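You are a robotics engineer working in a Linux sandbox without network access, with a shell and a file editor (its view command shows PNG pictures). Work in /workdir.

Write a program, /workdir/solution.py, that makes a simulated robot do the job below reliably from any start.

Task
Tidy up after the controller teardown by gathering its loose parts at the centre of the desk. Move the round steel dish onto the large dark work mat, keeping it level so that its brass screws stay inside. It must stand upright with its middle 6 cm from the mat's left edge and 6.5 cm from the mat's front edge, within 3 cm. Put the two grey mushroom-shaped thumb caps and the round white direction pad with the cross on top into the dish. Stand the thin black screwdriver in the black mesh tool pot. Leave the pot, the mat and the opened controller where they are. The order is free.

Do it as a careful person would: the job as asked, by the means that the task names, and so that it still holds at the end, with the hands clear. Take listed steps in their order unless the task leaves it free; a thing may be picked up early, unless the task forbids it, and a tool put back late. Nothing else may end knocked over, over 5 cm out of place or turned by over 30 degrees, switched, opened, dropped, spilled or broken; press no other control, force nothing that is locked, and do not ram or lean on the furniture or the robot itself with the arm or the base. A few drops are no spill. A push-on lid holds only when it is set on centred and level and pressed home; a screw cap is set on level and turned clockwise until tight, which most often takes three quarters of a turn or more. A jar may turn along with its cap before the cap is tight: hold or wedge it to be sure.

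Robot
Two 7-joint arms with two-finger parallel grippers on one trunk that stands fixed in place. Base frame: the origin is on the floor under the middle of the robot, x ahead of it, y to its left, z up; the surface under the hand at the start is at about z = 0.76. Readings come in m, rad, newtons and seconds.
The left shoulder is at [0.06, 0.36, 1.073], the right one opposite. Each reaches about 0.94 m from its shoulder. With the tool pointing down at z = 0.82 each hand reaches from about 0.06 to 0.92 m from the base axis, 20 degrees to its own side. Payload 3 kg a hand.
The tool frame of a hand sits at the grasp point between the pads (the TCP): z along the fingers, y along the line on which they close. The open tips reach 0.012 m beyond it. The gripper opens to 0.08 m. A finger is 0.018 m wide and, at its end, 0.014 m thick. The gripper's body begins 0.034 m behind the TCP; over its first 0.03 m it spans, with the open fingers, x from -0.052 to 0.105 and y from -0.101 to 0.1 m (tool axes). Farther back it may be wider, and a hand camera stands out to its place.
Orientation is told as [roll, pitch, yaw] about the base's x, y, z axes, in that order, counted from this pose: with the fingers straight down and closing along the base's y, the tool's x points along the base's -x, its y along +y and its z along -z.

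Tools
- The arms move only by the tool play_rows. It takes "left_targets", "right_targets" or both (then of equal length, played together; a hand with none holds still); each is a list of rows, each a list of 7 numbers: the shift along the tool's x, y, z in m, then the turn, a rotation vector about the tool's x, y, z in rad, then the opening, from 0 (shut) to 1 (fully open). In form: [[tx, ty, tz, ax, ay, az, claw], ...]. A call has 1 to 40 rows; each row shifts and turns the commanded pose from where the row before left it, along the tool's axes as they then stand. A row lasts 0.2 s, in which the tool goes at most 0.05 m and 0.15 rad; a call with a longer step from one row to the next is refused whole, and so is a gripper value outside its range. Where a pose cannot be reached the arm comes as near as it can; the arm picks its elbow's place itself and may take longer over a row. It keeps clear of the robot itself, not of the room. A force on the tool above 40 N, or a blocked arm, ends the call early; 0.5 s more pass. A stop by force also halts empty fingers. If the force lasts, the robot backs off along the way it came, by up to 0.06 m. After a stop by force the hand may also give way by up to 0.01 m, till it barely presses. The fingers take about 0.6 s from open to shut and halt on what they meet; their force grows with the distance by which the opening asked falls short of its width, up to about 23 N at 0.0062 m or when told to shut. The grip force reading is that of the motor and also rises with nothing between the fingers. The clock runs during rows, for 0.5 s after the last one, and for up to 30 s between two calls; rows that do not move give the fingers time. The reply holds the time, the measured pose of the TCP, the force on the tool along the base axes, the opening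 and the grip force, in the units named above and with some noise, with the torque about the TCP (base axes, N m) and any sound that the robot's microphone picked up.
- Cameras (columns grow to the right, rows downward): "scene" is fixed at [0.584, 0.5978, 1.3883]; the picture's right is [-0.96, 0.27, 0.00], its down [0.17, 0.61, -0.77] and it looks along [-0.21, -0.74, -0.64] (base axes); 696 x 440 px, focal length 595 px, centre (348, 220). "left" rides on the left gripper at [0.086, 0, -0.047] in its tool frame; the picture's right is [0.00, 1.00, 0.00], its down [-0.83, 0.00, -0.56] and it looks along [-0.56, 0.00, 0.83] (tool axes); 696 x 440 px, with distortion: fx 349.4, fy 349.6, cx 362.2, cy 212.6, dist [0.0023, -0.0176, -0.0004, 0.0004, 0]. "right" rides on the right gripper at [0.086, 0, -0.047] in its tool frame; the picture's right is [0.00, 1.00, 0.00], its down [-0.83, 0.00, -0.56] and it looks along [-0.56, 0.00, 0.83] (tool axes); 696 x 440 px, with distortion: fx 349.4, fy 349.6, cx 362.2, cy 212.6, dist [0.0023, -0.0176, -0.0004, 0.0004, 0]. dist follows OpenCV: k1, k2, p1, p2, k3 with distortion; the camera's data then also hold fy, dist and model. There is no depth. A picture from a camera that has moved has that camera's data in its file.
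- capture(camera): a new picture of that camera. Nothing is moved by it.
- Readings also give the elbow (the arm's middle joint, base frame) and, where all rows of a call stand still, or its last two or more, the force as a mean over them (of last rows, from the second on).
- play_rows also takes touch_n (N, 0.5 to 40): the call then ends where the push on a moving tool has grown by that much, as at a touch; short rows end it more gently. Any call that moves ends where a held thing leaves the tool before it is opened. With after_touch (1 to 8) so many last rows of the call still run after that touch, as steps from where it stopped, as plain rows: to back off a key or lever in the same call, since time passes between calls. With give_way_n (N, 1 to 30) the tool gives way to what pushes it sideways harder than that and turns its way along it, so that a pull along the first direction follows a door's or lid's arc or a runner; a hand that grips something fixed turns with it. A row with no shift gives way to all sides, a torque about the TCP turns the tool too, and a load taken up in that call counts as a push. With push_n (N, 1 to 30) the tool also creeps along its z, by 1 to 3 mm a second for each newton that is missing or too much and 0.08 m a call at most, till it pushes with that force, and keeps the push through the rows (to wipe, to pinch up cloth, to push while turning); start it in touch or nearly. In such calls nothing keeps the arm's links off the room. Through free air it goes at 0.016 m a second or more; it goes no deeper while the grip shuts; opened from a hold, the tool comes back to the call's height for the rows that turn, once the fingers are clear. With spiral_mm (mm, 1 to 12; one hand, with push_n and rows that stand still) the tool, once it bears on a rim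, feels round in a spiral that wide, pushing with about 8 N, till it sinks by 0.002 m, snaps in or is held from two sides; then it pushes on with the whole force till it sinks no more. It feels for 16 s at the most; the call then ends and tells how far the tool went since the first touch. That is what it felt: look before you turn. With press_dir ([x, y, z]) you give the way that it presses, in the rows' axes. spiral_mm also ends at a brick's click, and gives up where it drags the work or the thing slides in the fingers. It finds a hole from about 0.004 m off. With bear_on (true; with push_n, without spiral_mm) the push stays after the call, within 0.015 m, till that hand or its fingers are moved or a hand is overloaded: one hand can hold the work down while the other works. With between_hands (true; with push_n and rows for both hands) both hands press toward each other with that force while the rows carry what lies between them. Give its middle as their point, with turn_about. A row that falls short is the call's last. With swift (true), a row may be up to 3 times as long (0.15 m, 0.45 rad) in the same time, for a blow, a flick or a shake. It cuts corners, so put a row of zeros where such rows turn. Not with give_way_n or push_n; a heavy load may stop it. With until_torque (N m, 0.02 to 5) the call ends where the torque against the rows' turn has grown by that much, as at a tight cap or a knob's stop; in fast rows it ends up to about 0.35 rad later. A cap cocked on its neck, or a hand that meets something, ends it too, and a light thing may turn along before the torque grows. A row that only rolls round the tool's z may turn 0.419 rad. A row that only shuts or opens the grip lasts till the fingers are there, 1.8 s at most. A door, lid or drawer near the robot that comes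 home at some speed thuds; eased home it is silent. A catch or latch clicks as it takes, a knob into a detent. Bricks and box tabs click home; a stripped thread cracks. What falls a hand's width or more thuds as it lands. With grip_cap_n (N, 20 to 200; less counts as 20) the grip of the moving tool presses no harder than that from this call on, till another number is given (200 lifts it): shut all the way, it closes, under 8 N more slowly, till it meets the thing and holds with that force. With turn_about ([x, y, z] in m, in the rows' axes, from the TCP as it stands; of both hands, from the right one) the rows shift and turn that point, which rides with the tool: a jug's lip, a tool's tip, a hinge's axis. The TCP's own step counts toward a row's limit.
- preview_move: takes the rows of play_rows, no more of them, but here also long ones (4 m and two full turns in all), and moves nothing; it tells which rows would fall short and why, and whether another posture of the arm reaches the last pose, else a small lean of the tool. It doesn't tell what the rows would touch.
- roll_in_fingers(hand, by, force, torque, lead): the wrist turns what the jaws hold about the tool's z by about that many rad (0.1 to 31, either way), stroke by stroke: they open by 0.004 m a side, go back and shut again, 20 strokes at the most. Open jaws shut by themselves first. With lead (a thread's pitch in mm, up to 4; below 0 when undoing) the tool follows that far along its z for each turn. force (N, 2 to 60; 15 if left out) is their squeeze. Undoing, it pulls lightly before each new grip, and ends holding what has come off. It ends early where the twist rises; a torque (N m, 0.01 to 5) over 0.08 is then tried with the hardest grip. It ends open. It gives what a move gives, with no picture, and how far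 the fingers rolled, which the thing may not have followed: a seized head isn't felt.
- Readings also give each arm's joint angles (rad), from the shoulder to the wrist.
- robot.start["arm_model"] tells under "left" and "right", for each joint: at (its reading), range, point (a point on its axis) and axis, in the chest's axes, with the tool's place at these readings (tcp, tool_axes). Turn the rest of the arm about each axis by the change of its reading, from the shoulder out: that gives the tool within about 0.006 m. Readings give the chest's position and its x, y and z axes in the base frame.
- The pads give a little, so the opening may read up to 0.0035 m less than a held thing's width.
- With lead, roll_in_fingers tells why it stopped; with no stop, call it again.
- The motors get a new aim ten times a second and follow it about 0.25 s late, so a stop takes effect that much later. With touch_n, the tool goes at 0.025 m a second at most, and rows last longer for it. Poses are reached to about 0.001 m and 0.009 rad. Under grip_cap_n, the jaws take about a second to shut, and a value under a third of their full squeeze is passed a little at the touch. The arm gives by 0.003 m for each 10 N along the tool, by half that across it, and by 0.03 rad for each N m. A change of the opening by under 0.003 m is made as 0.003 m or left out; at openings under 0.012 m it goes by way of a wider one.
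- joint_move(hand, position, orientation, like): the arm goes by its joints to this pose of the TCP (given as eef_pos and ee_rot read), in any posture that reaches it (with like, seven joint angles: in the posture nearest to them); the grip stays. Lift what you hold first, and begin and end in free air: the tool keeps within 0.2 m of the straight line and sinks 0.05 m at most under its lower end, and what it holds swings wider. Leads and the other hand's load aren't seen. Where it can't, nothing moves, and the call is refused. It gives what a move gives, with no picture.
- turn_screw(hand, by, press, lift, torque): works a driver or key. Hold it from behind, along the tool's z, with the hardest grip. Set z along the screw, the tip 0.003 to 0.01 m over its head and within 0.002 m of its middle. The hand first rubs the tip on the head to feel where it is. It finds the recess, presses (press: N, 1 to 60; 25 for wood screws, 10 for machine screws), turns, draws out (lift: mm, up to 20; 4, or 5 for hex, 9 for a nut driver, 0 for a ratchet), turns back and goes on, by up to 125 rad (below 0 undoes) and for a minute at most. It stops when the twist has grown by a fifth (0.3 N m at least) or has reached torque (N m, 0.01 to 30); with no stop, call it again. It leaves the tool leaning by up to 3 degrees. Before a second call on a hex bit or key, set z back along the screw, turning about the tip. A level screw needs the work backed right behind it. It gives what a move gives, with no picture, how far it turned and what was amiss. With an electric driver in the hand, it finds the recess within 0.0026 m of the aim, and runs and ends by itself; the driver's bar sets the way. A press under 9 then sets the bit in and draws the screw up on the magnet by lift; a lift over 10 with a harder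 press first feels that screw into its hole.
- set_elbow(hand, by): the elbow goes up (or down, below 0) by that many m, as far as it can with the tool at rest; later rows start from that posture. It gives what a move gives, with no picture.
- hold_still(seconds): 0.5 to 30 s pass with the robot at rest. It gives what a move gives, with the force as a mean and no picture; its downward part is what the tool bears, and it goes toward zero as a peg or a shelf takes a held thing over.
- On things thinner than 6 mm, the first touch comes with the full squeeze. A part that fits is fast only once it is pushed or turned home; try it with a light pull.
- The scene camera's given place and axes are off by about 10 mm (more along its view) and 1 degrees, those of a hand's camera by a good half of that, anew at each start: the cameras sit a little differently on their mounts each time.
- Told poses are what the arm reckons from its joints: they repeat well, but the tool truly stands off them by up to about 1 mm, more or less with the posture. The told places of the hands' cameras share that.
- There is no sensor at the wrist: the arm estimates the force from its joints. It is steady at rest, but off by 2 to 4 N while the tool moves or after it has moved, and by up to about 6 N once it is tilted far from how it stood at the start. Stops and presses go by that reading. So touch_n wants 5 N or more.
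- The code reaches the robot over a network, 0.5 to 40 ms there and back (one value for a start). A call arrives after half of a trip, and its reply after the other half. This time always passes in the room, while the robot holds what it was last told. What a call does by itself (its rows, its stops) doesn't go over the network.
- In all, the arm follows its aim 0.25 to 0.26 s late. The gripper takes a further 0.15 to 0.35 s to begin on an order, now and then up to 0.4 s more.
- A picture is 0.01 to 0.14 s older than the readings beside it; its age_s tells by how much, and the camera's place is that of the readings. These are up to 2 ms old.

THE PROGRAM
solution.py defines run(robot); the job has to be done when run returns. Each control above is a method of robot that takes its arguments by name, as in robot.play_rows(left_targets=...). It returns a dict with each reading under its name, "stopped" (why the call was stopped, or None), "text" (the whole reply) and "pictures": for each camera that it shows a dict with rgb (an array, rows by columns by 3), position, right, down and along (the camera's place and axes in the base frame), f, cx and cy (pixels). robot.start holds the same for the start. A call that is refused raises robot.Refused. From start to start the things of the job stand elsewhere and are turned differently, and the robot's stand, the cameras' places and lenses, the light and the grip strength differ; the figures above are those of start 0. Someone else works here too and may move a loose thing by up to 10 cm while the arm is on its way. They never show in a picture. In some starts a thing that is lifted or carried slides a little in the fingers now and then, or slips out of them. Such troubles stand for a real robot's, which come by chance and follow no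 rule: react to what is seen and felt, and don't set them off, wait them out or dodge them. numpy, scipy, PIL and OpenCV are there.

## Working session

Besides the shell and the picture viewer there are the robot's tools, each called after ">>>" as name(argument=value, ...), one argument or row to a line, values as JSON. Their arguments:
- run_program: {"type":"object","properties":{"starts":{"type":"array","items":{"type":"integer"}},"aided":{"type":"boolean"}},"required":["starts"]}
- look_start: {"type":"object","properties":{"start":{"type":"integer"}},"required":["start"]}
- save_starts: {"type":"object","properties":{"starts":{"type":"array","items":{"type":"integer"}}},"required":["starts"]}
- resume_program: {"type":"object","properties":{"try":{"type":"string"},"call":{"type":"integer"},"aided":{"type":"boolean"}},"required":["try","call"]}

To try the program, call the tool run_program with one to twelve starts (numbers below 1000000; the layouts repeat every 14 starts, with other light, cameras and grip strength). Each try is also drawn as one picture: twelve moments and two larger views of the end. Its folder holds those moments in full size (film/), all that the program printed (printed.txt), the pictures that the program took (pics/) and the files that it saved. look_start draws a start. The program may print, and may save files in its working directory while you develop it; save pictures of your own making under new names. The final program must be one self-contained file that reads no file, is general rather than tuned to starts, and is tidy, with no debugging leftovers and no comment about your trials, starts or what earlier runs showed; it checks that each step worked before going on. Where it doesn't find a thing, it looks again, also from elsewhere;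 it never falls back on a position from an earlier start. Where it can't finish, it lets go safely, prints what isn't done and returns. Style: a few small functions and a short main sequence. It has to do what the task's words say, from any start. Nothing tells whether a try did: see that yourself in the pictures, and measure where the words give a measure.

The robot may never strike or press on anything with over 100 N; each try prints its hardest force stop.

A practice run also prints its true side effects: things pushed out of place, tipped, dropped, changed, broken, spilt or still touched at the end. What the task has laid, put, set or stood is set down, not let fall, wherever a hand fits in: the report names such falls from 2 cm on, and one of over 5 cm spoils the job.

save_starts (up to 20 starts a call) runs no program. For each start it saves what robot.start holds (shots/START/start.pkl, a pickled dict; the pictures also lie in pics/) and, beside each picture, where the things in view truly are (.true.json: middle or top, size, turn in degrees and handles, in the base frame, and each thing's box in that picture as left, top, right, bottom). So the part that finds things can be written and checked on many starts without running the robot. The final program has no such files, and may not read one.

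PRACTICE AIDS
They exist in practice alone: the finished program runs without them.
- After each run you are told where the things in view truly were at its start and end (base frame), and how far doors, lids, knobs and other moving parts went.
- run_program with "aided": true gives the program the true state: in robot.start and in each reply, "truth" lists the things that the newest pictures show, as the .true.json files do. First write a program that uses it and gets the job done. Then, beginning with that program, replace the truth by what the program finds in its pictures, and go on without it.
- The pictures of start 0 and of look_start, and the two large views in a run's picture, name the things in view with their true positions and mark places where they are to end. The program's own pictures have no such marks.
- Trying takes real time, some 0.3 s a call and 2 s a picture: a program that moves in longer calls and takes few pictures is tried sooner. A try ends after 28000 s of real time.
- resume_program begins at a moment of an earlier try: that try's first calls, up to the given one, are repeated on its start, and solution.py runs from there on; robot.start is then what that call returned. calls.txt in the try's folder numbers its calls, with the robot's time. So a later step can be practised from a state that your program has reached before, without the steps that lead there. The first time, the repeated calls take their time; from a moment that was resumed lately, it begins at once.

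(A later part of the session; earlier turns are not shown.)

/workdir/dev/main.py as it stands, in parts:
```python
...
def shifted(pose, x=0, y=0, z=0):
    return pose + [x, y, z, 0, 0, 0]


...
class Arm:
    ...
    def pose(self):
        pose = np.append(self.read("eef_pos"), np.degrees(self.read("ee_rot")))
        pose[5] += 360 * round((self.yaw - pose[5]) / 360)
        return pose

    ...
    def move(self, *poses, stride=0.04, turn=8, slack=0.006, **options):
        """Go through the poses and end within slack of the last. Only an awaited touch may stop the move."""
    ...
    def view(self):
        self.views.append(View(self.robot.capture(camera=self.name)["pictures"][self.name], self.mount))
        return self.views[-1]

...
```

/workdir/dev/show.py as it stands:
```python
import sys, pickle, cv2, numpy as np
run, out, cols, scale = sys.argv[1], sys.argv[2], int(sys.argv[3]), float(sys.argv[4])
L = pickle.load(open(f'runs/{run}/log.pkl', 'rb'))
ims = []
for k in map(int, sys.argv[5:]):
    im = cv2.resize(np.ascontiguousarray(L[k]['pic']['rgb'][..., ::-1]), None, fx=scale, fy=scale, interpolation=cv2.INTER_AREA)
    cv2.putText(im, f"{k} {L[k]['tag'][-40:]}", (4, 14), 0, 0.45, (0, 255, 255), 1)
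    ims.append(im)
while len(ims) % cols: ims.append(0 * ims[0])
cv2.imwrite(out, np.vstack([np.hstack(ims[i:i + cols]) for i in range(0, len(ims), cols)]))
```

```bash
cd /workdir && python3 dev/summ2.py '022_*' && cat dev/t_fp3.py && cat dev/t_in.py && grep -n "capture\|find_parts\|PRINT" runs/022_start55/out.txt | head -120
```

```text
022_start48 FAULT gather_parts/drop_off_part/close_in/approach [0.625, 0.0964, 0.8298] | #52 rop_off_part/close_in/approach moved cap1 [0.665 0.155 0.77 ] tilt 98 | Trouble in putting the parts in the dish: injected: the held thing left th | FAULT stand_driver/close_in/approach/travel [0.6543, -0.1793, 0.94] | #108 river/close_in/approach/travel moved driver [ 0.669 -0.133  0.766] tilt 90 | Trouble in standing the screwdriver in the pot: injected: the held thing l | #126 slide driver [-3.  3.  5.]
022_start49 FAULT gather_parts/drop_off_part/close_in/approach [0.4653, 0.196, 0.8221] | Trouble in putting the parts in the dish: injected: the held thing left th | FAULT stand_driver/close_in/approach/travel [0.5232, -0.1815, 0.9395] | #107 river/close_in/approach/travel moved driver [ 0.547 -0.109  0.766] tilt 90 | Trouble in standing the screwdriver in the pot: injected: the held thing l | #165 move_dish STOP stopped in row 20 (left hand): the held thing left the tool; the commanded pose is now the measured one | #165 slide dish [1. 5. 2.] | Trouble in moving the dish onto the mat: stopped in row 20 (left hand): th
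022_start50 FAULT gather_parts/drop_off_part/close_in/approach [0.617, 0.1772, 0.8311] | #55 rop_off_part/close_in/approach moved cap0 [0.599 0.141 0.77 ] tilt 180 | Trouble in putting the parts in the dish: injected: the held thing left th | #85 _part/close_in/approach/travel moved cap0 [0.525 0.125 0.77 ] tilt 180 | FAULT stand_driver/close_in/approach/travel [0.6071, -0.2307, 0.9402] | #121 river/close_in/approach/travel moved driver [ 0.62  -0.183  0.766] tilt 90 | Trouble in standing the screwdriver in the pot: injected: the held thing l
022_start51 FAULT gather_parts/drop_off_part/close_in/approach [0.5301, 0.1432, 0.8322 | #37 rop_off_part/close_in/approach moved cap1 [0.546 0.103 0.77 ] tilt 98 | Trouble in putting the parts in the dish: injected: the held thing left th | #92 er_parts/drop_off_part/release moved cap1 [0.532 0.205 0.859] tilt 96 | #93 _into_dish/seek/look_at/travel moved cap1 [0.518 0.199 0.949] tilt 88 | Trouble in putting the parts in the dish: the part is not in the dish | #97 recover/park/travel moved cap1 [0.372 0.406 1.077] tilt 96 | #98 _into_dish/seek/look_at/travel moved cap1 [0.519 0.198 0.95 ] tilt 88 | #100 /pick_part/seek/look_at/travel moved cap1 [0.429 0.304 1.006] tilt 80 | #102 /pick_part/seek/look_at/travel moved cap1 [0.524 0.304 1.005] tilt 90 | #104 /pick_part/seek/look_at/travel moved cap1 [0.617 0.305 0.993] tilt 101 | #106 /pick_part/seek/look_at/travel moved cap1 [0.655 0.511 0.942] tilt 102 | #108 /pick_part/seek/look_at/travel moved cap1 [0.79  0.306 0.772] tilt 166 | Trouble in putting the parts in the dish: it is nowhere to be seen | Trouble in putting the parts in the dish: it is nowhere to be seen | Trouble in putting the parts in the dish: it is nowhere to be seen | Not done: putting the parts in the dish | FAULT stand_driver/close_in/approach/travel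 [0.6825, -0.2315, 0.8434] | Trouble in standing the screwdriver in the pot: injected: the held thing l
022_start52 FAULT gather_parts/drop_off_part/close_in/approach [0.6108, 0.2057, 0.8315 | Trouble in putting the parts in the dish: injected: the held thing left th | Trouble in putting the parts in the dish: it is nowhere to be seen | Trouble in putting the parts in the dish: it is nowhere to be seen | Trouble in putting the parts in the dish: it is nowhere to be seen | Trouble in putting the parts in the dish: it is nowhere to be seen | Not done: putting the parts in the dish | FAULT stand_driver/close_in/approach/travel [0.682, -0.2335, 0.8428] | Trouble in standing the screwdriver in the pot: injected: the held thing l
022_start53 FAULT gather_parts/drop_off_part/close_in/approach [0.3592, -0.0356, 0.827 | Trouble in putting the parts in the dish: injected: the held thing left th | FAULT stand_driver/close_in/approach/travel [0.5088, -0.2334, 0.9399] | #116 river/close_in/approach/travel moved driver [ 0.486 -0.301  0.766] tilt 90 | Trouble in standing the screwdriver in the pot: injected: the held thing l | #170 slide dish [ 0. -2. -2.]
022_start54 FAULT gather_parts/drop_off_part/close_in/approach [0.6355, 0.1119, 0.828] | Trouble in putting the parts in the dish: injected: the held thing left th | #85 _part/close_in/approach/travel moved cap0 [0.618 0.159 0.77 ] tilt 0 | FAULT stand_driver/close_in/approach/travel [0.6541, -0.1313, 0.939] | #115 river/close_in/approach/travel moved driver [ 0.668 -0.085  0.766] tilt 90 | Trouble in standing the screwdriver in the pot: injected: the held thing l
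022_start55 FAULT gather_parts/drop_off_part/close_in/approach [0.6547, 0.1046, 0.8298 | #37 rop_off_part/close_in/approach moved cap0 [0.665 0.157 0.771] tilt 97 | Trouble in putting the parts in the dish: injected: the held thing left th | Trouble in putting the parts in the dish: it is nowhere to be seen | Trouble in putting the parts in the dish: it is nowhere to be seen | Trouble in putting the parts in the dish: it is nowhere to be seen | Trouble in putting the parts in the dish: it is nowhere to be seen | Not done: putting the parts in the dish | FAULT stand_driver/close_in/approach/travel [0.5746, -0.2243, 0.9401] | #158 river/close_in/approach/travel moved driver [ 0.584 -0.174  0.766] tilt 90 | Trouble in standing the screwdriver in the pot: injected: the held thing l | #177 stand_driver/pick_driver moved pot [ 0.479 -0.046  0.809] tilt 0 | #196 r/close_in/seek/look_at/travel moved driver [ 0.507 -0.118  0.927] tilt 61 | #198 r/close_in/seek/look_at/travel moved driver [ 0.457 -0.047  0.93 ] tilt 66 | #200 slide driver [-3. -1.  3.] | #206 stand_driver/release moved driver [ 0.475 -0.053  0.819] tilt 34 | #219 slide dish [ 1. -2. -2.]
from t_fp2 import *
R = everything()
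def ev(d, least, l80=-9, show=False, wide=0.032, ln=0.035):
    fp, miss, err, lying = [], [], [], [0, 0]
    for r in R:
        T = r['truth']
        if 'mat' not in T or 'dish' not in T: continue
        hover = r['tag'].endswith('close_in')
        C = [c for c in r['c'][d] if c['contrast'] > 0.1 and least * (0.6 if hover else 1) < c['short'] < wide and c['long'] < ln + 0.02 * c['slant'] and c['l80'] > l80]
        def thr(p):
            if 'pot' not in T: return False
            ray = np.linspace(p, p + (r['place'][:2] - p) * 0.098 / (r['place'][2] - DESK), 10)
            return nearest(ray, T['pot']['centre'], 0.04) is not None
        C = [c for c in C if apart(c['p'], T['dish']['centre']) > 0.06 and c['p'][0] < T['mat']['top'][0] + 0.04 and c['p'][1] > -0.3 and not thr(c['p'])]
        P = {k: np.array(T[k]['centre']) for k in ('pad', 'cap0', 'cap1') if k in T}
        if not hover:
          for c in C:
            if nearest(P.values(), c['p'], 0.02) is None: fp.append((r['run'], r['i'], c))
        for k, p in P.items():
            if r['vis'].get(k) and apart(p, T['dish']['centre']) > 0.07 and not thr(p[:2]) and not r['tag'].endswith('survey'):
                q = nearest([c['p'] for c in C], p, 0.015)
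                if T[k]['tilt'] > 30 and k != 'pad': lying[0] += q is not None; lying[1] += 1
                if q is None: miss.append((r['run'], r['i'], k, T[k]['tilt'], hover))
                else: err.append(apart(q, p))
    print(d, least, l80, 'fp', len(fp), 'miss', sum(not m[4] for m in miss), 'hovermiss', sum(m[4] for m in miss), 'of', len(err), 'err', np.percentile(err, [50, 95, 99]).round(4), 'lying', lying)
    if show:
        for a, b, c in fp: print('  FP', a, b, {k: np.round(v, 3) for k, v in c.items()})
        print('  MISS', miss)
if __name__ == '__main__':
    for d in (-1.2, -1.8, -2.4, -3.5):
        for least in (0.019, 0.015):
            ev(d, least)
from data2 import *
from main import *
np.set_printoptions(precision=2,suppress=True,linewidth=200)
def score(view,dish,size=31,close=7,eps=0.06,h=0.027,lo=0.008,hi=0.014,sg=1.5):
    view.grid = square(dish, 0.05)
    light = morph(view.plan(h,0.7)[0].mean(0), cv2.MORPH_CLOSE, close)
    def at(radius,a): return np.roll(light, np.int32(np.round(radius * heading(a))), (0, 1))
    drops=[np.max([at(r,a)-at(r+3,a) for r in range(7,13)],0) for a in range(0,360,20)]
    s=np.mean(np.clip(np.array(drops)/eps,0,1),0)
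    return np.float32(blur(s,sg) * (apart(view.grid.T, dish).T < 0.033))
def score2(view,dish,close=7,eps=0.6,h=0.027,radii=(0.0095,0.012),w=0.0015):
    view.grid = square(dish, 0.05)
    light = morph(view.plan(h,0.7)[0].mean(0), cv2.MORPH_CLOSE, close)
    slope = cv2.Sobel(light, -1, 0, 1) + 1j * cv2.Sobel(light, -1, 1, 0)
    unit = slope/np.sqrt(np.abs(slope)**2+eps**2)
    offset = square((0, 0), 0.02) @ [1, 1j]; S=[]
    for r in radii:
        band=np.exp(-((np.abs(offset) - r) / w) ** 2); k=-band/band.sum()*np.exp(1j*np.angle(offset))
        S.append(correlate(unit.real,k.real)+correlate(unit.imag,k.imag))
    return np.float32(np.max(S,0) * (apart(view.grid.T, dish).T < 0.033))
pats=sys.argv[1:]
V=[(score,dict(eps=.3)),(score,dict(eps=.5)),(score2,dict()),(score2,dict(eps=1.2)),(score2,dict(eps=1.2,close=11))]
R=[]
for pat in pats:
  for d in load(pat):
    if d['tag'] in('dish check','final') or 'look_into' in d['tag']:
        c=d['truth']['dish']['centre']; v=view(d); out=[]
        n=sum(apart(d['truth'][k]['centre'],c)<0.045 for k in('pad','cap0','cap1') if k in d['truth'])
        for f,kw in V:
            s=f(v,c,**kw)
            out.append(np.r_[1,np.sort(s[(s>0.0)&(s==cv2.dilate(s,np.ones((25,25))))])[::-1],0,0,0,0][n:n+2])
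        R.append(out)
R=np.array(R)
for k,(f,kw) in enumerate(V): print(f.__name__,kw,np.sort(R[:,k,0])[:6],np.sort(R[:,k,1])[::-1][:6])
ims=[]
for d in list(load('006_start[01]'))+list(load('008*')):
    if (d['run'][:3]=='006' and d['i'] in (19,36)) or (d['run'][:3]=='008' and d['i'] in (17,)):
        c=d['truth']['dish']['centre']; v=view(d)
        s=score(v,c,eps=.5); s2=score2(v,c,eps=1.2)
        light = morph(v.plan(0.027,0.7)[0].mean(0), cv2.MORPH_CLOSE, 7)
        ims+=[cv2.resize(np.uint8(np.clip(x,0,255)),None,fx=2,fy=2) for x in ((light-3)*100,s*255,s2*255)]
sheet(ims,6)
4:4 capture 0 survey
6:6 capture 1 survey
8:8 capture 2 survey
10:10 capture 3 survey
17:12 capture 4 seek/look_at
26:15 capture 5 survey
28:17 capture 6 survey
30:19 capture 7 survey
32:21 capture 8 survey
35:23 capture 9 seek/look_at
38:25 capture 10 seek/look_at
48:27 capture 11 seek/look_at
50:      find_parts [array([ 0.624, -0.003])] score [] err [array([ 2.4, -3.5])]
51:      find_parts [array([0.823, 0.236]), array([ 0.906, -0.125])] score [] err [array([201.2, 236.4]), array([ 284.2, -125.3])]
52:      find_parts [array([ 0.623, -0.001])] score [] err [array([ 0.9, -0.9])]
53:      find_parts [array([0.515, 0.056])] score [] err [array([-0.4,  2.5])]
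54:      find_parts [array([ 0.444, -0.146]), array([ 0.571, -0.139]), array([0.517, 0.055])] score [] err [array([ 4.6, -1.4]), array([131.9,   5.6]), array([1.6, 0.9])]
55:      find_parts [] score [] err []
56:      find_parts [array([0.622, 0.001]), array([0.515, 0.055])] score [] err [array([0.4, 1.4]), array([0.3, 1.1])]
57:      find_parts [array([0.624, 0.001]), array([0.516, 0.055])] score [] err [array([1.5, 1.2]), array([0.6, 0.9])]
58:      find_parts [array([ 0.439, -0.147])] score [] err [array([-0.4, -2.3])]
59:      find_parts [array([0.515, 0.053]), array([ 0.44 , -0.147])] score [] err [array([ 0.3, -1.2]), array([ 1.5, -2.3])]
60:      find_parts [array([ 0.44 , -0.148])] score [] err [array([ 1. , -2.9])]
61:      find_parts [array([0.622, 0.002]), array([ 0.439, -0.144]), array([ 0.796, -0.131])] score [] err [array([-0.3,  1.9]), array([-0. ,  0.8]), array([ 174.5, -131.5])]
63:29 capture 12 gather_parts/look_into_dish/seek/look_at
67:31 capture 13 gather_parts/pick_part/seek/look_at
68:      find_parts [array([ 0.623, -0.   ])] score [] err [array([ 1.2, -0.2])]
70:34 capture 14 gather_parts/pick_part/close_in
71:      find_parts [array([0.621, 0.001])] score [] err [array([-1. ,  1.1])]
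74:PRINT FAULT gather_parts/drop_off_part/close_in/approach [0.6547, 0.1046, 0.8298]
77:PRINT Trouble in putting the parts in the dish: injected: the held thing left the tool
84:44 capture 15 gather_parts/look_into_dish/seek/look_at
88:46 capture 16 gather_parts/pick_part/seek/look_at
89:      find_parts [array([ 0.442, -0.148]), array([0.515, 0.054])] score [] err [array([ 2.6, -3. ]), array([ 0.2, -0.1])]
91:49 capture 17 gather_parts/pick_part/close_in
92:      find_parts [array([0.516, 0.055])] score [] err [array([0.6, 1.4])]
100:56 capture 18 gather_parts/drop_off_part/close_in
111:62 capture 19 gather_parts/look_into_dish/seek/look_at
115:64 capture 20 gather_parts/pick_part/seek/look_at
116:      find_parts [array([ 0.44 , -0.146])] score [] err [array([ 1.4, -0.7])]
118:67 capture 21 gather_parts/pick_part/close_in
119:      find_parts [array([ 0.464, -0.156])] score [] err [array([ 25.3, -11. ])]
121:69 capture 22 gather_parts/pick_part/close_in/seek/look_at
122:      find_parts [array([ 0.44 , -0.145])] score [] err [array([ 0.6, -0.1])]
128:75 capture 23 gather_parts/drop_off_part/close_in
138:81 capture 24 gather_parts/look_into_dish/seek/look_at
142:83 capture 25 gather_parts/pick_part/seek/look_at
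143:      find_parts [] score [] err []
145:85 capture 26 gather_parts/pick_part/seek/look_at
146:      find_parts [] score [] err []
148:87 capture 27 gather_parts/pick_part/seek/look_at
149:      find_parts [array([0.913, 0.262]), array([0.877, 0.251])] score [] err [array([229.2,  66. ]), array([193.2,  55. ])]
151:89 capture 28 gather_parts/pick_part/seek/look_at
152:      find_parts [array([0.82 , 0.245]), array([0.867, 0.261]), array([0.912, 0.266]), array([ 0.794, -0.136])] score [] err [array([136.3,  49. ]), array([182.6,  65.1]), array([227.6,  69.7]), array([ 126.6, -291.1])]
154:91 capture 29 gather_parts/pick_part/seek/look_at
155:      find_parts [] score [] err []
157:93 capture 30 gather_parts/pick_part/seek/look_at
158:      find_parts [] score [] err []
159:PRINT Trouble in putting the parts in the dish: it is nowhere to be seen
164:98 capture 31 gather_parts/look_into_dish/seek/look_at
168:100 capture 32 gather_parts/pick_part/seek/look_at
169:      find_parts [] score [] err []
171:102 capture 33 gather_parts/pick_part/seek/look_at
172:      find_parts [] score [] err []
174:104 capture 34 gather_parts/pick_part/seek/look_at
175:      find_parts [array([0.913, 0.263]), array([0.877, 0.253])] score [] err [array([228.9,  66.6]), array([193.2,  56.9])]
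177:106 capture 35 gather_parts/pick_part/seek/look_at
178:      find_parts [array([0.82 , 0.246]), array([0.866, 0.262]), array([0.911, 0.267]), array([ 0.911, -0.122]), array([ 0.932, -0.146])] score [] err [array([136.1,  50.2]), array([181.7,  66. ]), array([226.7,  70.6]), array([ 244.3, -277. ]), array([ 264.8, -300.6])]
180:108 capture 36 gather_parts/pick_part/seek/look_at
181:      find_parts [] score [] err []
183:110 capture 37 gather_parts/pick_part/seek/look_at
184:      find_parts [] score [] err []
185:PRINT Trouble in putting the parts in the dish: it is nowhere to be seen
190:115 capture 38 gather_parts/look_into_dish/seek/look_at
194:117 capture 39 gather_parts/pick_part/seek/look_at
195:      find_parts [] score [] err []
197:119 capture 40 gather_parts/pick_part/seek/look_at
198:      find_parts [] score [] err []
200:121 capture 41 gather_parts/pick_part/seek/look_at
201:      find_parts [array([0.913, 0.261]), array([0.878, 0.251])] score [] err [array([229.4,  65.3]), array([193.6,  54.6])]
203:123 capture 42 gather_parts/pick_part/seek/look_at
204:      find_parts [array([0.819, 0.246]), array([0.865, 0.261]), array([0.91 , 0.267]), array([ 0.931, -0.145]), array([ 0.911, -0.123])] score [] err [array([134.5,  50.3]), array([180.9,  64.5]), array([226.1,  70.9]), array([ 263.8, -300.3]), array([ 243.8, -277.7])]
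206:125 capture 43 gather_parts/pick_part/seek/look_at
207:      find_parts [] score [] err []
209:127 capture 44 gather_parts/pick_part/seek/look_at
210:      find_parts [] score [] err []
211:PRINT Trouble in putting the parts in the dish: it is nowhere to be seen
216:132 capture 45 gather_parts/look_into_dish/seek/look_at
220:134 capture 46 gather_parts/pick_part/seek/look_at
221:      find_parts [] score [] err []
223:136 capture 47 gather_parts/pick_part/seek/look_at
224:      find_parts [] score [] err []
226:138 capture 48 gather_parts/pick_part/seek/look_at
227:      find_parts [array([0.909, 0.264]), array([0.873, 0.254])] score [] err [array([225.2,  68.2]), array([189.5,  57.8])]
229:140 capture 49 gather_parts/pick_part/seek/look_at
230:      find_parts [array([0.818, 0.245]), array([0.865, 0.261]), array([0.909, 0.265]), array([ 0.93 , -0.144]), array([ 0.91 , -0.122])] score [] err [array([133.7,  49.2]), array([180.5,  64.8]), array([224.5,  69.4]), array([ 262.7, -299.5]), array([ 243.2, -277.1])]
232:142 capture 50 gather_parts/pick_part/seek/look_at
233:      find_parts [] score [] err []
235:144 capture 51 gather_parts/pick_part/seek/look_at
236:      find_parts [] score [] err []
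237:PRINT Trouble in putting the parts in the dish: it is nowhere to be seen
241:PRINT Not done: putting the parts in the dish
243:149 capture 52 stand_driver/seek/look_at
246:151 capture 53 stand_driver/pick_driver/seek/look_at
249:154 capture 54 stand_driver/pick_driver/close_in
254:PRINT FAULT stand_driver/close_in/approach/travel [0.5746, -0.2243, 0.9401]
257:PRINT Trouble in standing the screwdriver in the pot: injected: the held thing left the tool
262:163 capture 55 stand_driver/seek/look_at
265:165 capture 56 stand_driver/pick_driver/seek/look_at
268:167 capture 57 stand_driver/pick_driver/seek/look_at
271:169 capture 58 stand_driver/pick_driver/seek/look_at
274:171 capture 59 stand_driver/pick_driver/seek/look_at
277:173 capture 60 stand_driver/pick_driver/seek/look_at
282:176 capture 61 stand_driver/pick_driver/close_in
295:185 capture 62 stand_driver/pick_driver/seek/look_at
298:187 capture 63 stand_driver/pick_driver/seek/look_at
301:190 capture 64 stand_driver/pick_driver/close_in
308:195 capture 65 stand_driver/close_in
312:197 capture 66 stand_driver/close_in/seek/look_at
316:199 capture 67 stand_driver/close_in/seek/look_at
```

```bash
cd /workdir && awk '/PRINT FAULT/{f=1} f' runs/022_start51/out.txt | head -120 | cut -c1-220
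```

```text
PRINT FAULT gather_parts/drop_off_part/close_in/approach [0.5301, 0.1432, 0.8322]
37 67.0 l gather_parts/drop_off_part/close_in/approach [0.53  0.143 0.832] [  0.  -0. -64.] w 0.0 F [ 2. -1. -1.] q567 [-0.4  0.5 -0.4] injected: the held thing left the tool 
        T cap1 [0.546, 0.103, 0.77] yaw 95.0 tilt 98 in tool [-0.043 -0.004  0.062]
PRINT Trouble in putting the parts in the dish: injected: the held thing left the tool
38 68.0 l recover/grip [0.53  0.143 0.832] [  0.  -0. -64.] w 0.0 F [ 2. -1. -1.] q567 [-0.4  0.5 -0.4]  
39 69.3 l recover/release/grip [0.53  0.143 0.832] [  0.  -0. -64.] w 0.012 F [ 2. -1. -1.] q567 [-0.4  0.5 -0.4]  
40 71.0 l recover/release [0.53  0.143 0.903] [  0.  -0. -64.] w 0.012 F [ 2. -1. -1.] q567 [-0.2  0.6 -0.5]  
41 71.8 l recover [0.529 0.143 0.939] [  0.  -0. -64.] w 0.012 F [ 1.  0. -2.] q567 [-0.1  0.7 -0.6]  
42 75.7 l recover/park/travel [0.382 0.4   1.091] [-0.  0.  0.] w 0.012 F [ 2. -1. -1.] q567 [ 0.2  1.2 -0.3]  
43 78.8 l gather_parts/look_into_dish/seek/look_at/travel [0.528 0.195 0.959] [ 0.  8. -0.] w 0.012 F [ 0. -1. -2.] q567 [-0.   0.9  0.4]  
44 capture 15 gather_parts/look_into_dish/seek/look_at
      find_dish [array([0.525, 0.195])] score [0.68 0.15 0.12 0.12] err [ 1.  -0.7]
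      parts_in_dish [] score [0.27 0.2  0.18 0.09] err 
45 81.7 l gather_parts/pick_part/seek/look_at/travel [ 0.401 -0.029  0.956] [ 0. 16.  0.] w 0.012 F [ 2. -1. -3.] q567 [-0.1  1.   0.9]  
46 capture 16 gather_parts/pick_part/seek/look_at
      find_parts [array([ 0.375, -0.153]), array([ 0.371, -0.027])] score [] err [array([-0.1, -2.4]), array([ 0.2, -1.9])]
48 85.0 l gather_parts/pick_part/close_in/approach/travel [ 0.371 -0.028  0.84 ] [ -0.   0. -36.] w 0.042 F [ 3. -1. -2.] q567 [-0.6  0.6  0.7]  
49 capture 17 gather_parts/pick_part/close_in
      find_parts [array([ 0.371, -0.026])] score [] err [array([ 0.1, -1.4])]
50 87.9 l gather_parts/pick_part [ 0.371 -0.027  0.783] [  0.  -0. -36.] w 0.042 F [ 2.  0. -1.] q567 [-0.8  0.5  0.9]  
51 90.3 l gather_parts/pick_part/take/grip [ 0.371 -0.027  0.783] [  0.  -0. -36.] w 0.0077 F [ 1. -1. -2.] q567 [-0.8  0.5  0.9]  
52 93.2 l gather_parts/drop_off_part/close_in/approach [0.534 0.172 0.832] [ -0.  -0. -70.] w 0.0077 F [ 1. -1. -2.] q567 [-0.7  0.6 -0.3]  
        T cap0 [0.533, 0.174, 0.819] yaw 167.0 tilt 0 in tool [0.002 0.    0.013]
53 capture 18 gather_parts/drop_off_part/close_in
      find_dish [array([0.524, 0.195])] score [0.66 0.08 0.08 0.06] err [ 0.4 -0.9]
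54 94.0 l gather_parts/drop_off_part [0.532 0.176 0.83 ] [ -0.  -0. -70.] w 0.0077 F [ 2. -2. -0.] q567 [-0.8  0.6 -0.3]  
        T cap0 [0.532, 0.178, 0.817] yaw 166.0 tilt 0 in tool [0.002 0.    0.013]
55 96.0 l gather_parts/drop_off_part [0.532 0.177 0.8  ] [  0.   0. -70.] w 0.0077 F [ 0. -1. -1.] q567 [-0.9  0.6 -0.3]  
        T cap0 [0.532, 0.179, 0.787] yaw 166.0 tilt 0 in tool [0.002 0.001 0.013]
56 97.3 l gather_parts/drop_off_part/release/grip [0.532 0.177 0.799] [  0.   0. -70.] w 0.0316 F [ 1. -2. -2.] q567 [-0.9  0.6 -0.3]  
        T cap0 [0.532, 0.179, 0.784] yaw 165.0 tilt 0 in tool [0.002 0.    0.015]
57 99.1 l gather_parts/drop_off_part/release [0.531 0.176 0.869] [  0.   0. -70.] w 0.0316 F [ 2. -1. -1.] q567 [-0.6  0.6 -0.4]  
58 102.6 l gather_parts/look_into_dish/seek/look_at/travel [0.528 0.196 0.96 ] [0. 9. 0.] w 0.0316 F [ 1. -2. -1.] q567 [-0.1  1.   0.4]  
59 capture 19 gather_parts/look_into_dish/seek/look_at
      find_dish [array([0.525, 0.195])] score [0.68 0.14 0.11 0.11] err [ 0.9 -0.9]
      parts_in_dish [array([0.532, 0.177])] score [0.48 0.28 0.21 0.18] err 
60 106.9 l gather_parts/pick_part/seek/look_at/travel [ 0.407 -0.151  0.957] [ 0. 16. -0.] w 0.0316 F [ 3. -1. -2.] q567 [0.7 1.3 0.5]  
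61 capture 20 gather_parts/pick_part/seek/look_at
      find_parts [array([ 0.374, -0.152])] score [] err [array([-1.2, -1.2])]
63 110.4 l gather_parts/pick_part/close_in/approach/travel [ 0.373 -0.152  0.84 ] [  0.   0. -44.] w 0.0417 F [ 2. -0. -2.] q567 [ 0.7  0.8 -0.2]  
64 capture 21 gather_parts/pick_part/close_in
      find_parts [array([ 0.377, -0.154])] score [] err [array([ 2.1, -2.5])]
65 113.2 l gather_parts/pick_part [ 0.373 -0.153  0.783] [ -0.  -0. -43.] w 0.0417 F [ 3. -1. -2.] q567 [ 0.8  0.7 -0.3]  
66 116.3 l gather_parts/pick_part/take/grip [ 0.373 -0.153  0.783] [ -0.  -0. -43.] w 0.0003 F [ 3. -1. -2.] q567 [ 0.8  0.7 -0.3]  
67 117.7 l gather_parts/pick_part/grip [ 0.373 -0.153  0.783] [ -0.  -0. -43.] w 0.0419 F [ 3. -1. -2.] q567 [ 0.8  0.7 -0.3]  
68 118.6 l gather_parts/pick_part [ 0.374 -0.152  0.773] [  0.  -0. -43.] w 0.0419 F [ 2. -1. -2.] q567 [ 0.8  0.7 -0.3]  
69 120.5 l gather_parts/pick_part/take/grip [ 0.374 -0.152  0.773] [  0.  -0. -43.] w 0.0245 F [ 2. -1. -2.] q567 [ 0.8  0.7 -0.3]  
70 124.5 l gather_parts/drop_off_part/close_in/approach [0.55  0.197 0.825] [-0.  0.  5.] w 0.0232 F [ 3. -1. -1.] q567 [ 0.9  0.7 -0.2]  
        T pad [0.551, 0.197, 0.815] yaw 176.0 tilt 1 in tool [-0.001  0.     0.01 ]
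71 capture 22 gather_parts/drop_off_part/close_in
      find_dish [array([0.525, 0.196])] score [0.61 0.11 0.1  0.09] err [ 0.7 -0.2]
72 125.5 l gather_parts/drop_off_part [0.505 0.193 0.821] [0. 0. 5.] w 0.0232 F [ 2. -2. -2.] q567 [ 0.9  0.6 -0.2]  
        T pad [0.505, 0.194, 0.811] yaw 176.0 tilt 1 in tool [-0.     0.001  0.01 ]
73 127.3 l gather_parts/drop_off_part [0.505 0.194 0.791] [-0. -0.  5.] w 0.0232 F [ 2. -0. -1.] q567 [ 1.   0.6 -0.3]  
        T pad [0.506, 0.194, 0.782] yaw 176.0 tilt 1 in tool [-0.001  0.     0.009]
74 128.4 l gather_parts/drop_off_part/release/grip [0.505 0.194 0.791] [-0. -0.  5.] w 0.0351 F [ 2. -0. -1.] q567 [ 1.   0.6 -0.3]  
        T pad [0.506, 0.199, 0.78] yaw 176.0 tilt 6 in tool [-0.001  0.005  0.011]
75 130.1 l gather_parts/drop_off_part/release [0.506 0.194 0.861] [-0. -0.  5.] w 0.0351 F [ 3. -1. -1.] q567 [ 0.8  0.7 -0.1]  
76 132.1 l gather_parts/look_into_dish/seek/look_at/travel [0.528 0.194 0.96 ] [ 0.  8. -0.] w 0.0351 F [ 2.  2. -2.] q567 [ 0.5  1.1 -0. ]  
77 capture 23 gather_parts/look_into_dish/seek/look_at
      find_dish [array([0.525, 0.195])] score [0.68 0.15 0.11 0.11] err [ 1.2 -1.1]
      parts_in_dish [array([0.504, 0.198]), array([0.532, 0.177])] score [0.48 0.48 0.21 0.19] err 
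78 134.2 l gather_parts/pick_part/seek/look_at/travel [0.442 0.3   1.017] [ 0. 16.  0.] w 0.0351 F [ 2. -1. -0.] q567 [ 0.4  1.3 -0.2]  
79 capture 24 gather_parts/pick_part/seek/look_at
      find_parts [array([0.533, 0.237]), array([0.556, 0.093])] score [] err [array([27. , 37.6]), array([ 9.7, -9.6])]
80 136.9 l gather_parts/pick_part/seek/look_at/travel [0.549 0.093 0.958] [-0.  6.  0.] w 0.0351 F [ 2.  0. -0.] q567 [0.7 1.1 0. ]  
81 capture 25 gather_parts/pick_part/seek/look_at
      find_parts [array([0.551, 0.1  ])] score [] err [array([ 5.3, -2.8])]
83 140.1 l gather_parts/pick_part/close_in/approach/travel [0.553 0.101 0.84 ] [  0.  -0. -43.] w 0.0421 F [ 1. -1. -1.] q567 [ 0.8  0.7 -0.8]  
84 capture 26 gather_parts/pick_part/close_in
      find_parts [array([0.556, 0.095])] score [] err [array([ 9.9, -7.9])]
85 143.0 l gather_parts/pick_part [0.551 0.1   0.783] [  0.  -0. -43.] w 0.0421 F [ 2.  1. -2.] q567 [ 0.9  0.6 -0.9]  
86 144.9 l gather_parts/pick_part/take/grip [0.551 0.1   0.783] [  0.   0. -43.] w 0.0218 F [ 1. -1. -0.] q567 [ 0.9  0.7 -0.8]  
        T cap1 [0.543, 0.105, 0.771] yaw 74.0 tilt 98 in tool [ 0.009 -0.002  0.012]
87 148.0 l gather_parts/drop_off_part/close_in/approach [0.546 0.211 0.832] [ 0.  0. 34.] w 0.0218 F [ 1.  0. -3.] q567 [1.  0.8 0.2]  
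        T cap1 [0.54, 0.205, 0.82] yaw 152.0 tilt 98 in tool [ 0.008 -0.001  0.012]
88 capture 27 gather_parts/drop_off_part/close_in
      find_dish [array([0.525, 0.195])] score [0.69 0.08 0.08 0.08] err [ 0.5 -0.9]
89 148.8 l gather_parts/drop_off_part [0.541 0.206 0.829] [ 0.  0. 35.] w 0.0218 F [ 2.  2. -0.] q567 [1.  0.8 0.2]  
        T cap1 [0.535, 0.2, 0.818] yaw 153.0 tilt 98 in tool [ 0.008 -0.001  0.011]
90 150.6 l gather_parts/drop_off_part [0.542 0.206 0.801] [ 0.  0. 35.] w 0.0218 F [ 3. -0. -1.] q567 [1.1 0.7 0.2]  
        T cap1 [0.536, 0.2, 0.789] yaw 152.0 tilt 98 in tool [ 0.008 -0.002  0.012]
91 151.9 l gather_parts/drop_off_part/release/grip [0.542 0.206 0.801] [ 0.  0. 35.] w 0.0337 F [ 3. -0. -0.] q567 [1.1 0.7 0.2]  
        T cap1 [0.533, 0.205, 0.789] yaw 148.0 tilt 96 in tool [0.008 0.004 0.012]
92 153.7 l gather_parts/drop_off_part/release [0.541 0.206 0.871] [ 0.  0. 35.] w 0.0337 F [ 2. -0. -1.] q567 [0.9 0.8 0.3]  
        T cap1 [0.532, 0.205, 0.859] yaw 148.0 tilt 96 in tool [0.008 0.004 0.012]
93 156.4 l gather_parts/look_into_dish/seek/look_at/travel [0.528 0.195 0.959] [0. 8. 0.] w 0.0337 F [-0. -2. -1.] q567 [ 0.6  1.1 -0.1]  
        T cap1 [0.518, 0.199, 0.949] yaw 95.0 tilt 88 in tool [0.008 0.004 0.012]
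94 capture 28 gather_parts/look_into_dish/seek/look_at
      find_dish [array([0.525, 0.195])] score [0.69 0.15 0.14 0.12] err [ 1.4 -1. ]
      parts_in_dish [array([0.505, 0.197]), array([0.532, 0.176])] score [0.48 0.48 0.21 0.19] err 
PRINT Trouble in putting the parts in the dish: the part is not in the dish
95 157.6 l recover/grip [0.528 0.194 0.96 ] [0. 8. 0.] w 0.0337 F [-0. -1. -1.] q567 [ 0.6  1.1 -0.1]  
96 158.3 l recover [0.528 0.194 0.96 ] [0. 8. 0.] w 0.0337 F [-0. -1. -1.] q567 [ 0.6  1.1 -0.1]  
97 161.2 l recover/park/travel [0.381 0.402 1.089] [-0.  0. -0.] w 0.0337 F [ 2.  0. -4.] q567 [ 0.4  1.3 -0.5]  
        T cap1 [0.372, 0.406, 1.077] yaw 112.0 tilt 96 in tool [0.009 0.004 0.012]
98 164.2 l gather_parts/look_into_dish/seek/look_at/travel [0.529 0.194 0.961] [ 0.  8. -0.] w 0.0337 F [ 2.  0. -2.] q567 [ 0.5  1.1 -0. ]  
        T cap1 [0.519, 0.198, 0.95] yaw 94.0 tilt 88 in tool [0.008 0.004 0.012]
99 capture 29 gather_parts/look_into_dish/seek/look_at
      find_dish [array([0.525, 0.195])] score [0.68 0.15 0.14 0.13] err [ 0.6 -1.3]
      parts_in_dish [array([0.505, 0.198]), array([0.532, 0.176])] score [0.49 0.48 0.2  0.19] err 
100 166.3 l gather_parts/pick_part/seek/look_at/travel [0.441 0.3   1.015] [-0. 16. -0.] w 0.0337 F [ 2. -1. -1.] q567 [ 0.4  1.3 -0.2]  
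        T cap1 [0.429, 0.304, 1.006] yaw 76.0 tilt 80 in tool [0.009 0.004 0.012]
101 capture 30 gather_parts/pick_part/seek/look_at
      find_parts [] score [] err []
102 168.2 l gather_parts/pick_part/seek/look_at/travel [0.534 0.3   1.016] [ 0.  6. -0.] w 0.0337 F [ 1. -0. -2.] q567 [ 0.3  1.1 -0.1]  
        T cap1 [0.524, 0.304, 1.005] yaw 101.0 tilt 90 in tool [0.009 0.004 0.012]
103 capture 31 gather_parts/pick_part/seek/look_at
      find_parts [array([0.523, 0.237])] score [] err [array([17. , 38.5])]
104 170.2 l gather_parts/pick_part/seek/look_at/travel [0.625 0.301 1.006] [-0. -6.  0.] w 0.0337 F [ 3. -1. -1.] q567 [ 0.4  0.8 -0.1]  
        T cap1 [0.617, 0.305, 0.993] yaw 124.0 tilt 101 in tool [0.009 0.004 0.012]
105 capture 32 gather_parts/pick_part/seek/look_at
      find_parts [array([0.858, 0.26 ]), array([0.823, 0.25 ]), array([0.707, 0.506])] score [] err [array([241.3, -44.8]), array([205.5, -54.9]), array([ 89.9, 201.3])]
106 172.4 l gather_parts/pick_part/seek/look_at/travel [0.662 0.507 0.955] [ 0. -6.  0.] w 0.0337 F [ 2. -0. -0.] q567 [ 0.6  0.9 -0.6]  
        T cap1 [0.655, 0.511, 0.942] yaw 124.0 tilt 102 in tool [0.009 0.004 0.012]
107 capture 33 gather_parts/pick_part/seek/look_at
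      find_parts [] score [] err []
108 176.1 l gather_parts/pick_part/seek/look_at/travel [ 0.625 -0.001  1.006] [ 0. -6. -0.] w 0.0337 F [ 2.  1. -2.] q567 [0.5 1.  0.3]  {'heard': 'thud'}
        T cap1 [0.79, 0.306, 0.772] yaw 44.0 tilt 166 in tool [-0.141  0.306  0.251]
        T cap1 [0.792, 0.304, 0.77] yaw 45.0 tilt 178 in tool [-0.142  0.304  0.253]
```

```bash
cd /workdir && sed -n 86,96p runs/022_start51/calls.txt | cut -c1-200; ls runs/022_start51 | head -30; python3 dev/show.py 022_start51 dev/g.png 2 1.0 25 26 27 28
```

```text
86 140.1 s capture
87 143.0 s play_rows
88 144.9 s play_rows
89 148.0 s play_rows
90 148.0 s capture
91 148.8 s play_rows
92 150.6 s play_rows
93 151.9 s play_rows
94 153.7 s play_rows
95 156.4 s play_rows
96 156.4 s capture
calls.txt
film
film.png
log.pkl
mounts.pkl
out.txt
pics
printed.txt
solution.py
```

View /workdir/dev/g.png

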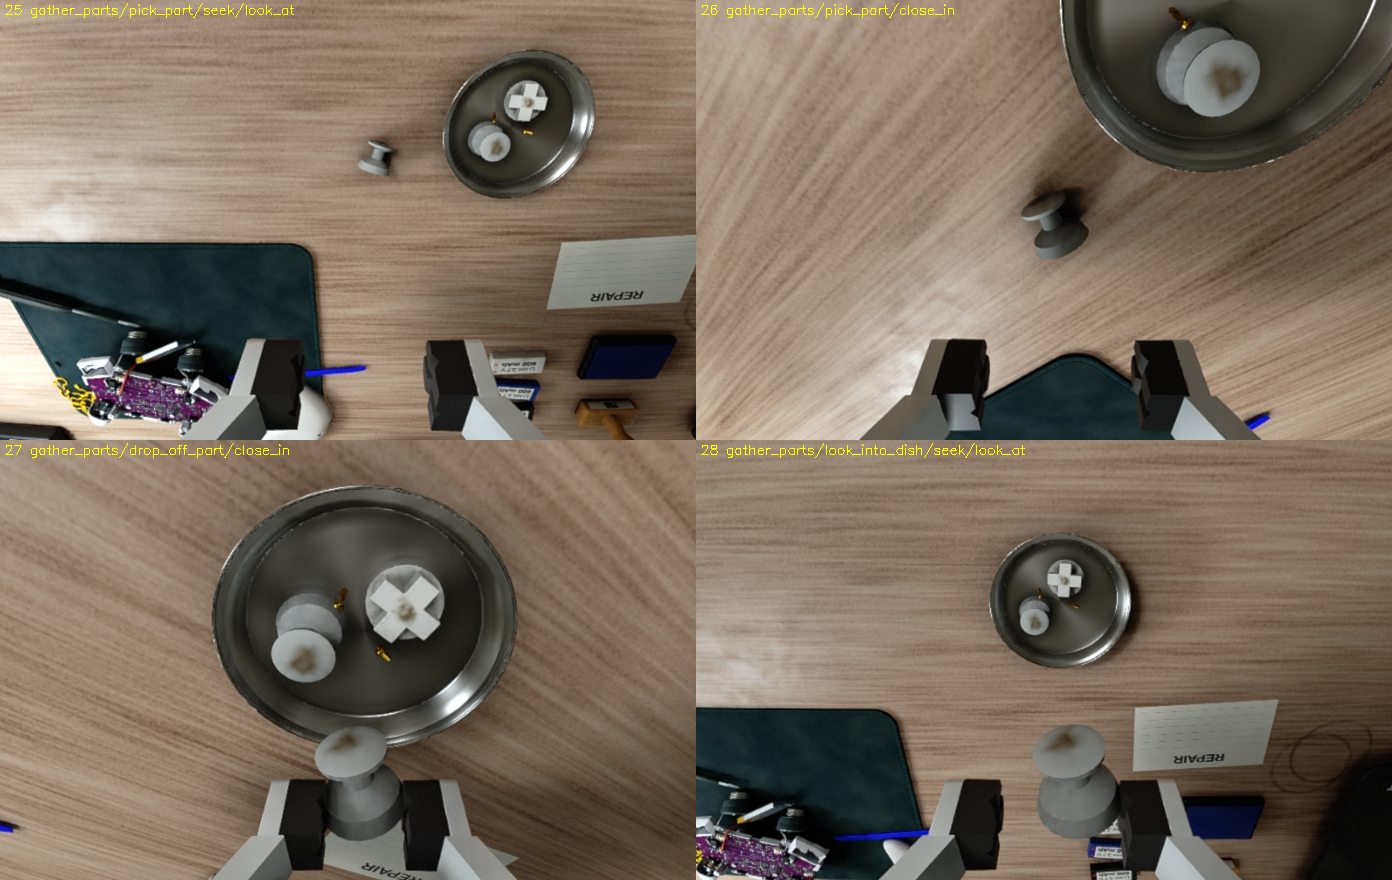

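```bash
cd /workdir && cp dev/main.py dev/main_v2.py && cat > /tmp/test_run.py <<'EOF'

def run(robot):
    arm = Arm(robot, "left", 1)
    arm.yaw = 35
    arm.opening = 0.034
    p = arm.pose()
    arm.move(shifted(p, z=-0.006), stride=0.003, touch_n=6, slack=0.02)
    arm.move(shifted(p, z=0.02), stride=0.012, slack=0.02)
    arm.view()
EOF
cat dev/main.py /tmp/test_run.py dev/hooks.py > solution.py
```

```text
(no output)
```

>>> resume_program(
  try="022_start51",
  call=93,
  aided=true,
)

```text
start 51: the program crashed; ended at 152 s after 0 calls; force stops 0; side effects: thumb cap is still touched; picture: runs/023_start51/film.png
truly, at the start (base frame, m): screw dish middle [0.524, 0.196, 0.772], turned -178.0 degrees; black work mat top [0.693, -0.01, 0.763], turned -90.0 degrees; black precision screwdriver middle [0.697, -0.187, 0.769], turned 161.0 degrees; tool pot middle [0.543, -0.345, 0.809], turned 44.0 degrees; white direction pad middle [0.375, -0.151, 0.764], turned 127.0 degrees; used thumb cap middle [0.371, -0.025, 0.77], turned -161.0 degrees; used thumb cap middle [0.512, -0.032, 0.77], turned -72.0 degrees; repair card middle [0.66, 0.33, 0.76], turned -86.0 degrees; white cell pack middle [0.771, 0.252, 0.765], turned -87.0 degrees; open ink pad middle [0.765, 0.365, 0.765], turned -90.0 degrees; blue cell pack middle [0.813, 0.256, 0.765], turned -95.0 degrees; foam swab middle [0.712, -0.325, 0.763], turned -8.0 degrees; green thumbstick board middle [0.69, -0.445, 0.772], turned -85.0 degrees; silicone heat mat middle [0.688, -0.438, 0.761], turned -88.0 degrees; right motor lead middle [0.751, -0.146, 0.792]; blue pry tool middle [0.791, 0.02, 0.764], turned -83.0 degrees
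truly, at the end (base frame, m): screw dish middle [0.524, 0.196, 0.772], turned -178.0 degrees; black work mat top [0.693, -0.01, 0.763], turned -90.0 degrees; black precision screwdriver middle [0.697, -0.187, 0.769], turned 161.0 degrees; tool pot middle [0.543, -0.345, 0.809], turned 44.0 degrees; white direction pad middle [0.506, 0.199, 0.78], turned 176.0 degrees; used thumb cap middle [0.532, 0.178, 0.784], turned 165.0 degrees; used thumb cap middle [0.533, 0.205, 0.789], turned 148.0 degrees; repair card middle [0.66, 0.33, 0.76], turned -86.0 degrees; white cell pack middle [0.771, 0.252, 0.765], turned -87.0 degrees; open ink pad middle [0.765, 0.365, 0.765], turned -90.0 degrees; blue cell pack middle [0.813, 0.256, 0.765], turned -95.0 degrees; blue pry tool middle [0.791, 0.02, 0.764], turned -83.0 degrees; black cell pack middle [0.855, 0.26, 0.765], turned -84.0 degrees; rubber stamp middle [0.85, 0.37, 0.799], turned -90.0 degrees; parts scale tare button middle [0.704, 0.515, 0.779], slid to -0.0 (shut 0.0, open 0.002); silver-faced rumble motor middle [0.761, -0.082, 0.772], turned -94.0 degrees
truly, parts that move: inner thumbstick turns from 0 (shut) to 22 (open) degrees: 0 at the start, 0 to 0 on the way, 0 at the end; soldering temperature dial turns from 0 (shut) to 250 (open) degrees: 130 at the start, 130 to 130 on the way, 130 at the end; parts scale tare button slides from 0 (shut) to 2 (open) mm: -0 at the start, -0 to -0 on the way, -0 at the end
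Traceback (most recent call last):
  File "solution.py", line 789, in run
    _watch(robot.start, 'left'); _plan(robot)
                                 ~~~~~^^^^^^^
  File "solution.py", line 734, in _plan
    _RNG = np.random.default_rng(int(robot.start['pictures']['scene']['rgb'].sum()))
                                     ~~~~~~~~~~~~~~~~~~~~~~~^^^^^^^^^
KeyError: 'scene'
```

```bash
cd /workdir && sed -i "s/int(robot.start\['pictures'\]\['scene'\]\['rgb'\].sum())/int(sum(p['rgb'].sum() for k, p in robot.start['pictures'].items() if k == 'scene'))/" dev/hooks.py && cat dev/main.py /tmp/test_run.py dev/hooks.py > solution.py
```

```text
(no output)
```

>>> resume_program(
  try="022_start51",
  call=93,
  aided=true,
)

```text
start 51: the program ran to its end; ended at 154 s after 3 calls; force stops 0; side effects: none; picture: runs/024_start51/film.png
truly, at the start (base frame, m): screw dish middle [0.524, 0.196, 0.772], turned -178.0 degrees; black work mat top [0.693, -0.01, 0.763], turned -90.0 degrees; black precision screwdriver middle [0.697, -0.187, 0.769], turned 161.0 degrees; tool pot middle [0.543, -0.345, 0.809], turned 44.0 degrees; white direction pad middle [0.375, -0.151, 0.764], turned 127.0 degrees; used thumb cap middle [0.371, -0.025, 0.77], turned -161.0 degrees; used thumb cap middle [0.512, -0.032, 0.77], turned -72.0 degrees; repair card middle [0.66, 0.33, 0.76], turned -86.0 degrees; white cell pack middle [0.771, 0.252, 0.765], turned -87.0 degrees; open ink pad middle [0.765, 0.365, 0.765], turned -90.0 degrees; blue cell pack middle [0.813, 0.256, 0.765], turned -95.0 degrees; foam swab middle [0.712, -0.325, 0.763], turned -8.0 degrees; green thumbstick board middle [0.69, -0.445, 0.772], turned -85.0 degrees; silicone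 heat mat middle [0.688, -0.438, 0.761], turned -88.0 degrees; right motor lead middle [0.751, -0.146, 0.792]; blue pry tool middle [0.791, 0.02, 0.764], turned -83.0 degrees
truly, at the end (base frame, m): screw dish middle [0.524, 0.196, 0.772], turned -178.0 degrees; black work mat top [0.693, -0.01, 0.763], turned -90.0 degrees; black precision screwdriver middle [0.697, -0.187, 0.769], turned 161.0 degrees; tool pot middle [0.543, -0.345, 0.809], turned 44.0 degrees; white direction pad middle [0.506, 0.199, 0.78], turned 176.0 degrees; used thumb cap middle [0.532, 0.178, 0.784], turned 165.0 degrees; used thumb cap middle [0.533, 0.203, 0.784], turned 157.0 degrees; brass screw middle [0.516, 0.181, 0.776], turned -125.0 degrees; repair card middle [0.66, 0.33, 0.76], turned -86.0 degrees; white cell pack middle [0.771, 0.252, 0.765], turned -87.0 degrees; open ink pad middle [0.765, 0.365, 0.765], turned -90.0 degrees; blue cell pack middle [0.813, 0.256, 0.765], turned -95.0 degrees; blue pry tool middle [0.791, 0.02, 0.764], turned -83.0 degrees; black cell pack middle [0.855, 0.26, 0.765], turned -84.0 degrees; rubber stamp middle [0.85, 0.37, 0.799], turned -90.0 degrees; silver-faced rumble motor middle [0.761, -0.082, 0.772], turned -94.0 degrees
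```

```bash
cd /workdir && cat runs/024_start51/out.txt | cut -c1-220
```

```text
1 153.1 l  [0.542 0.206 0.794] [ 0.  0. 35.] w 0.0337 F [ 2. -0. -1.] q567 [1.1 0.7 0.2]  
        T cap1 [0.533, 0.203, 0.784] yaw 157.0 tilt 98 in tool [0.009 0.003 0.01 ]
2 154.2 l  [0.542 0.206 0.82 ] [ 0.  0. 35.] w 0.0337 F [ 2.  1. -2.] q567 [1.1 0.8 0.2]  
3 capture 0 
```

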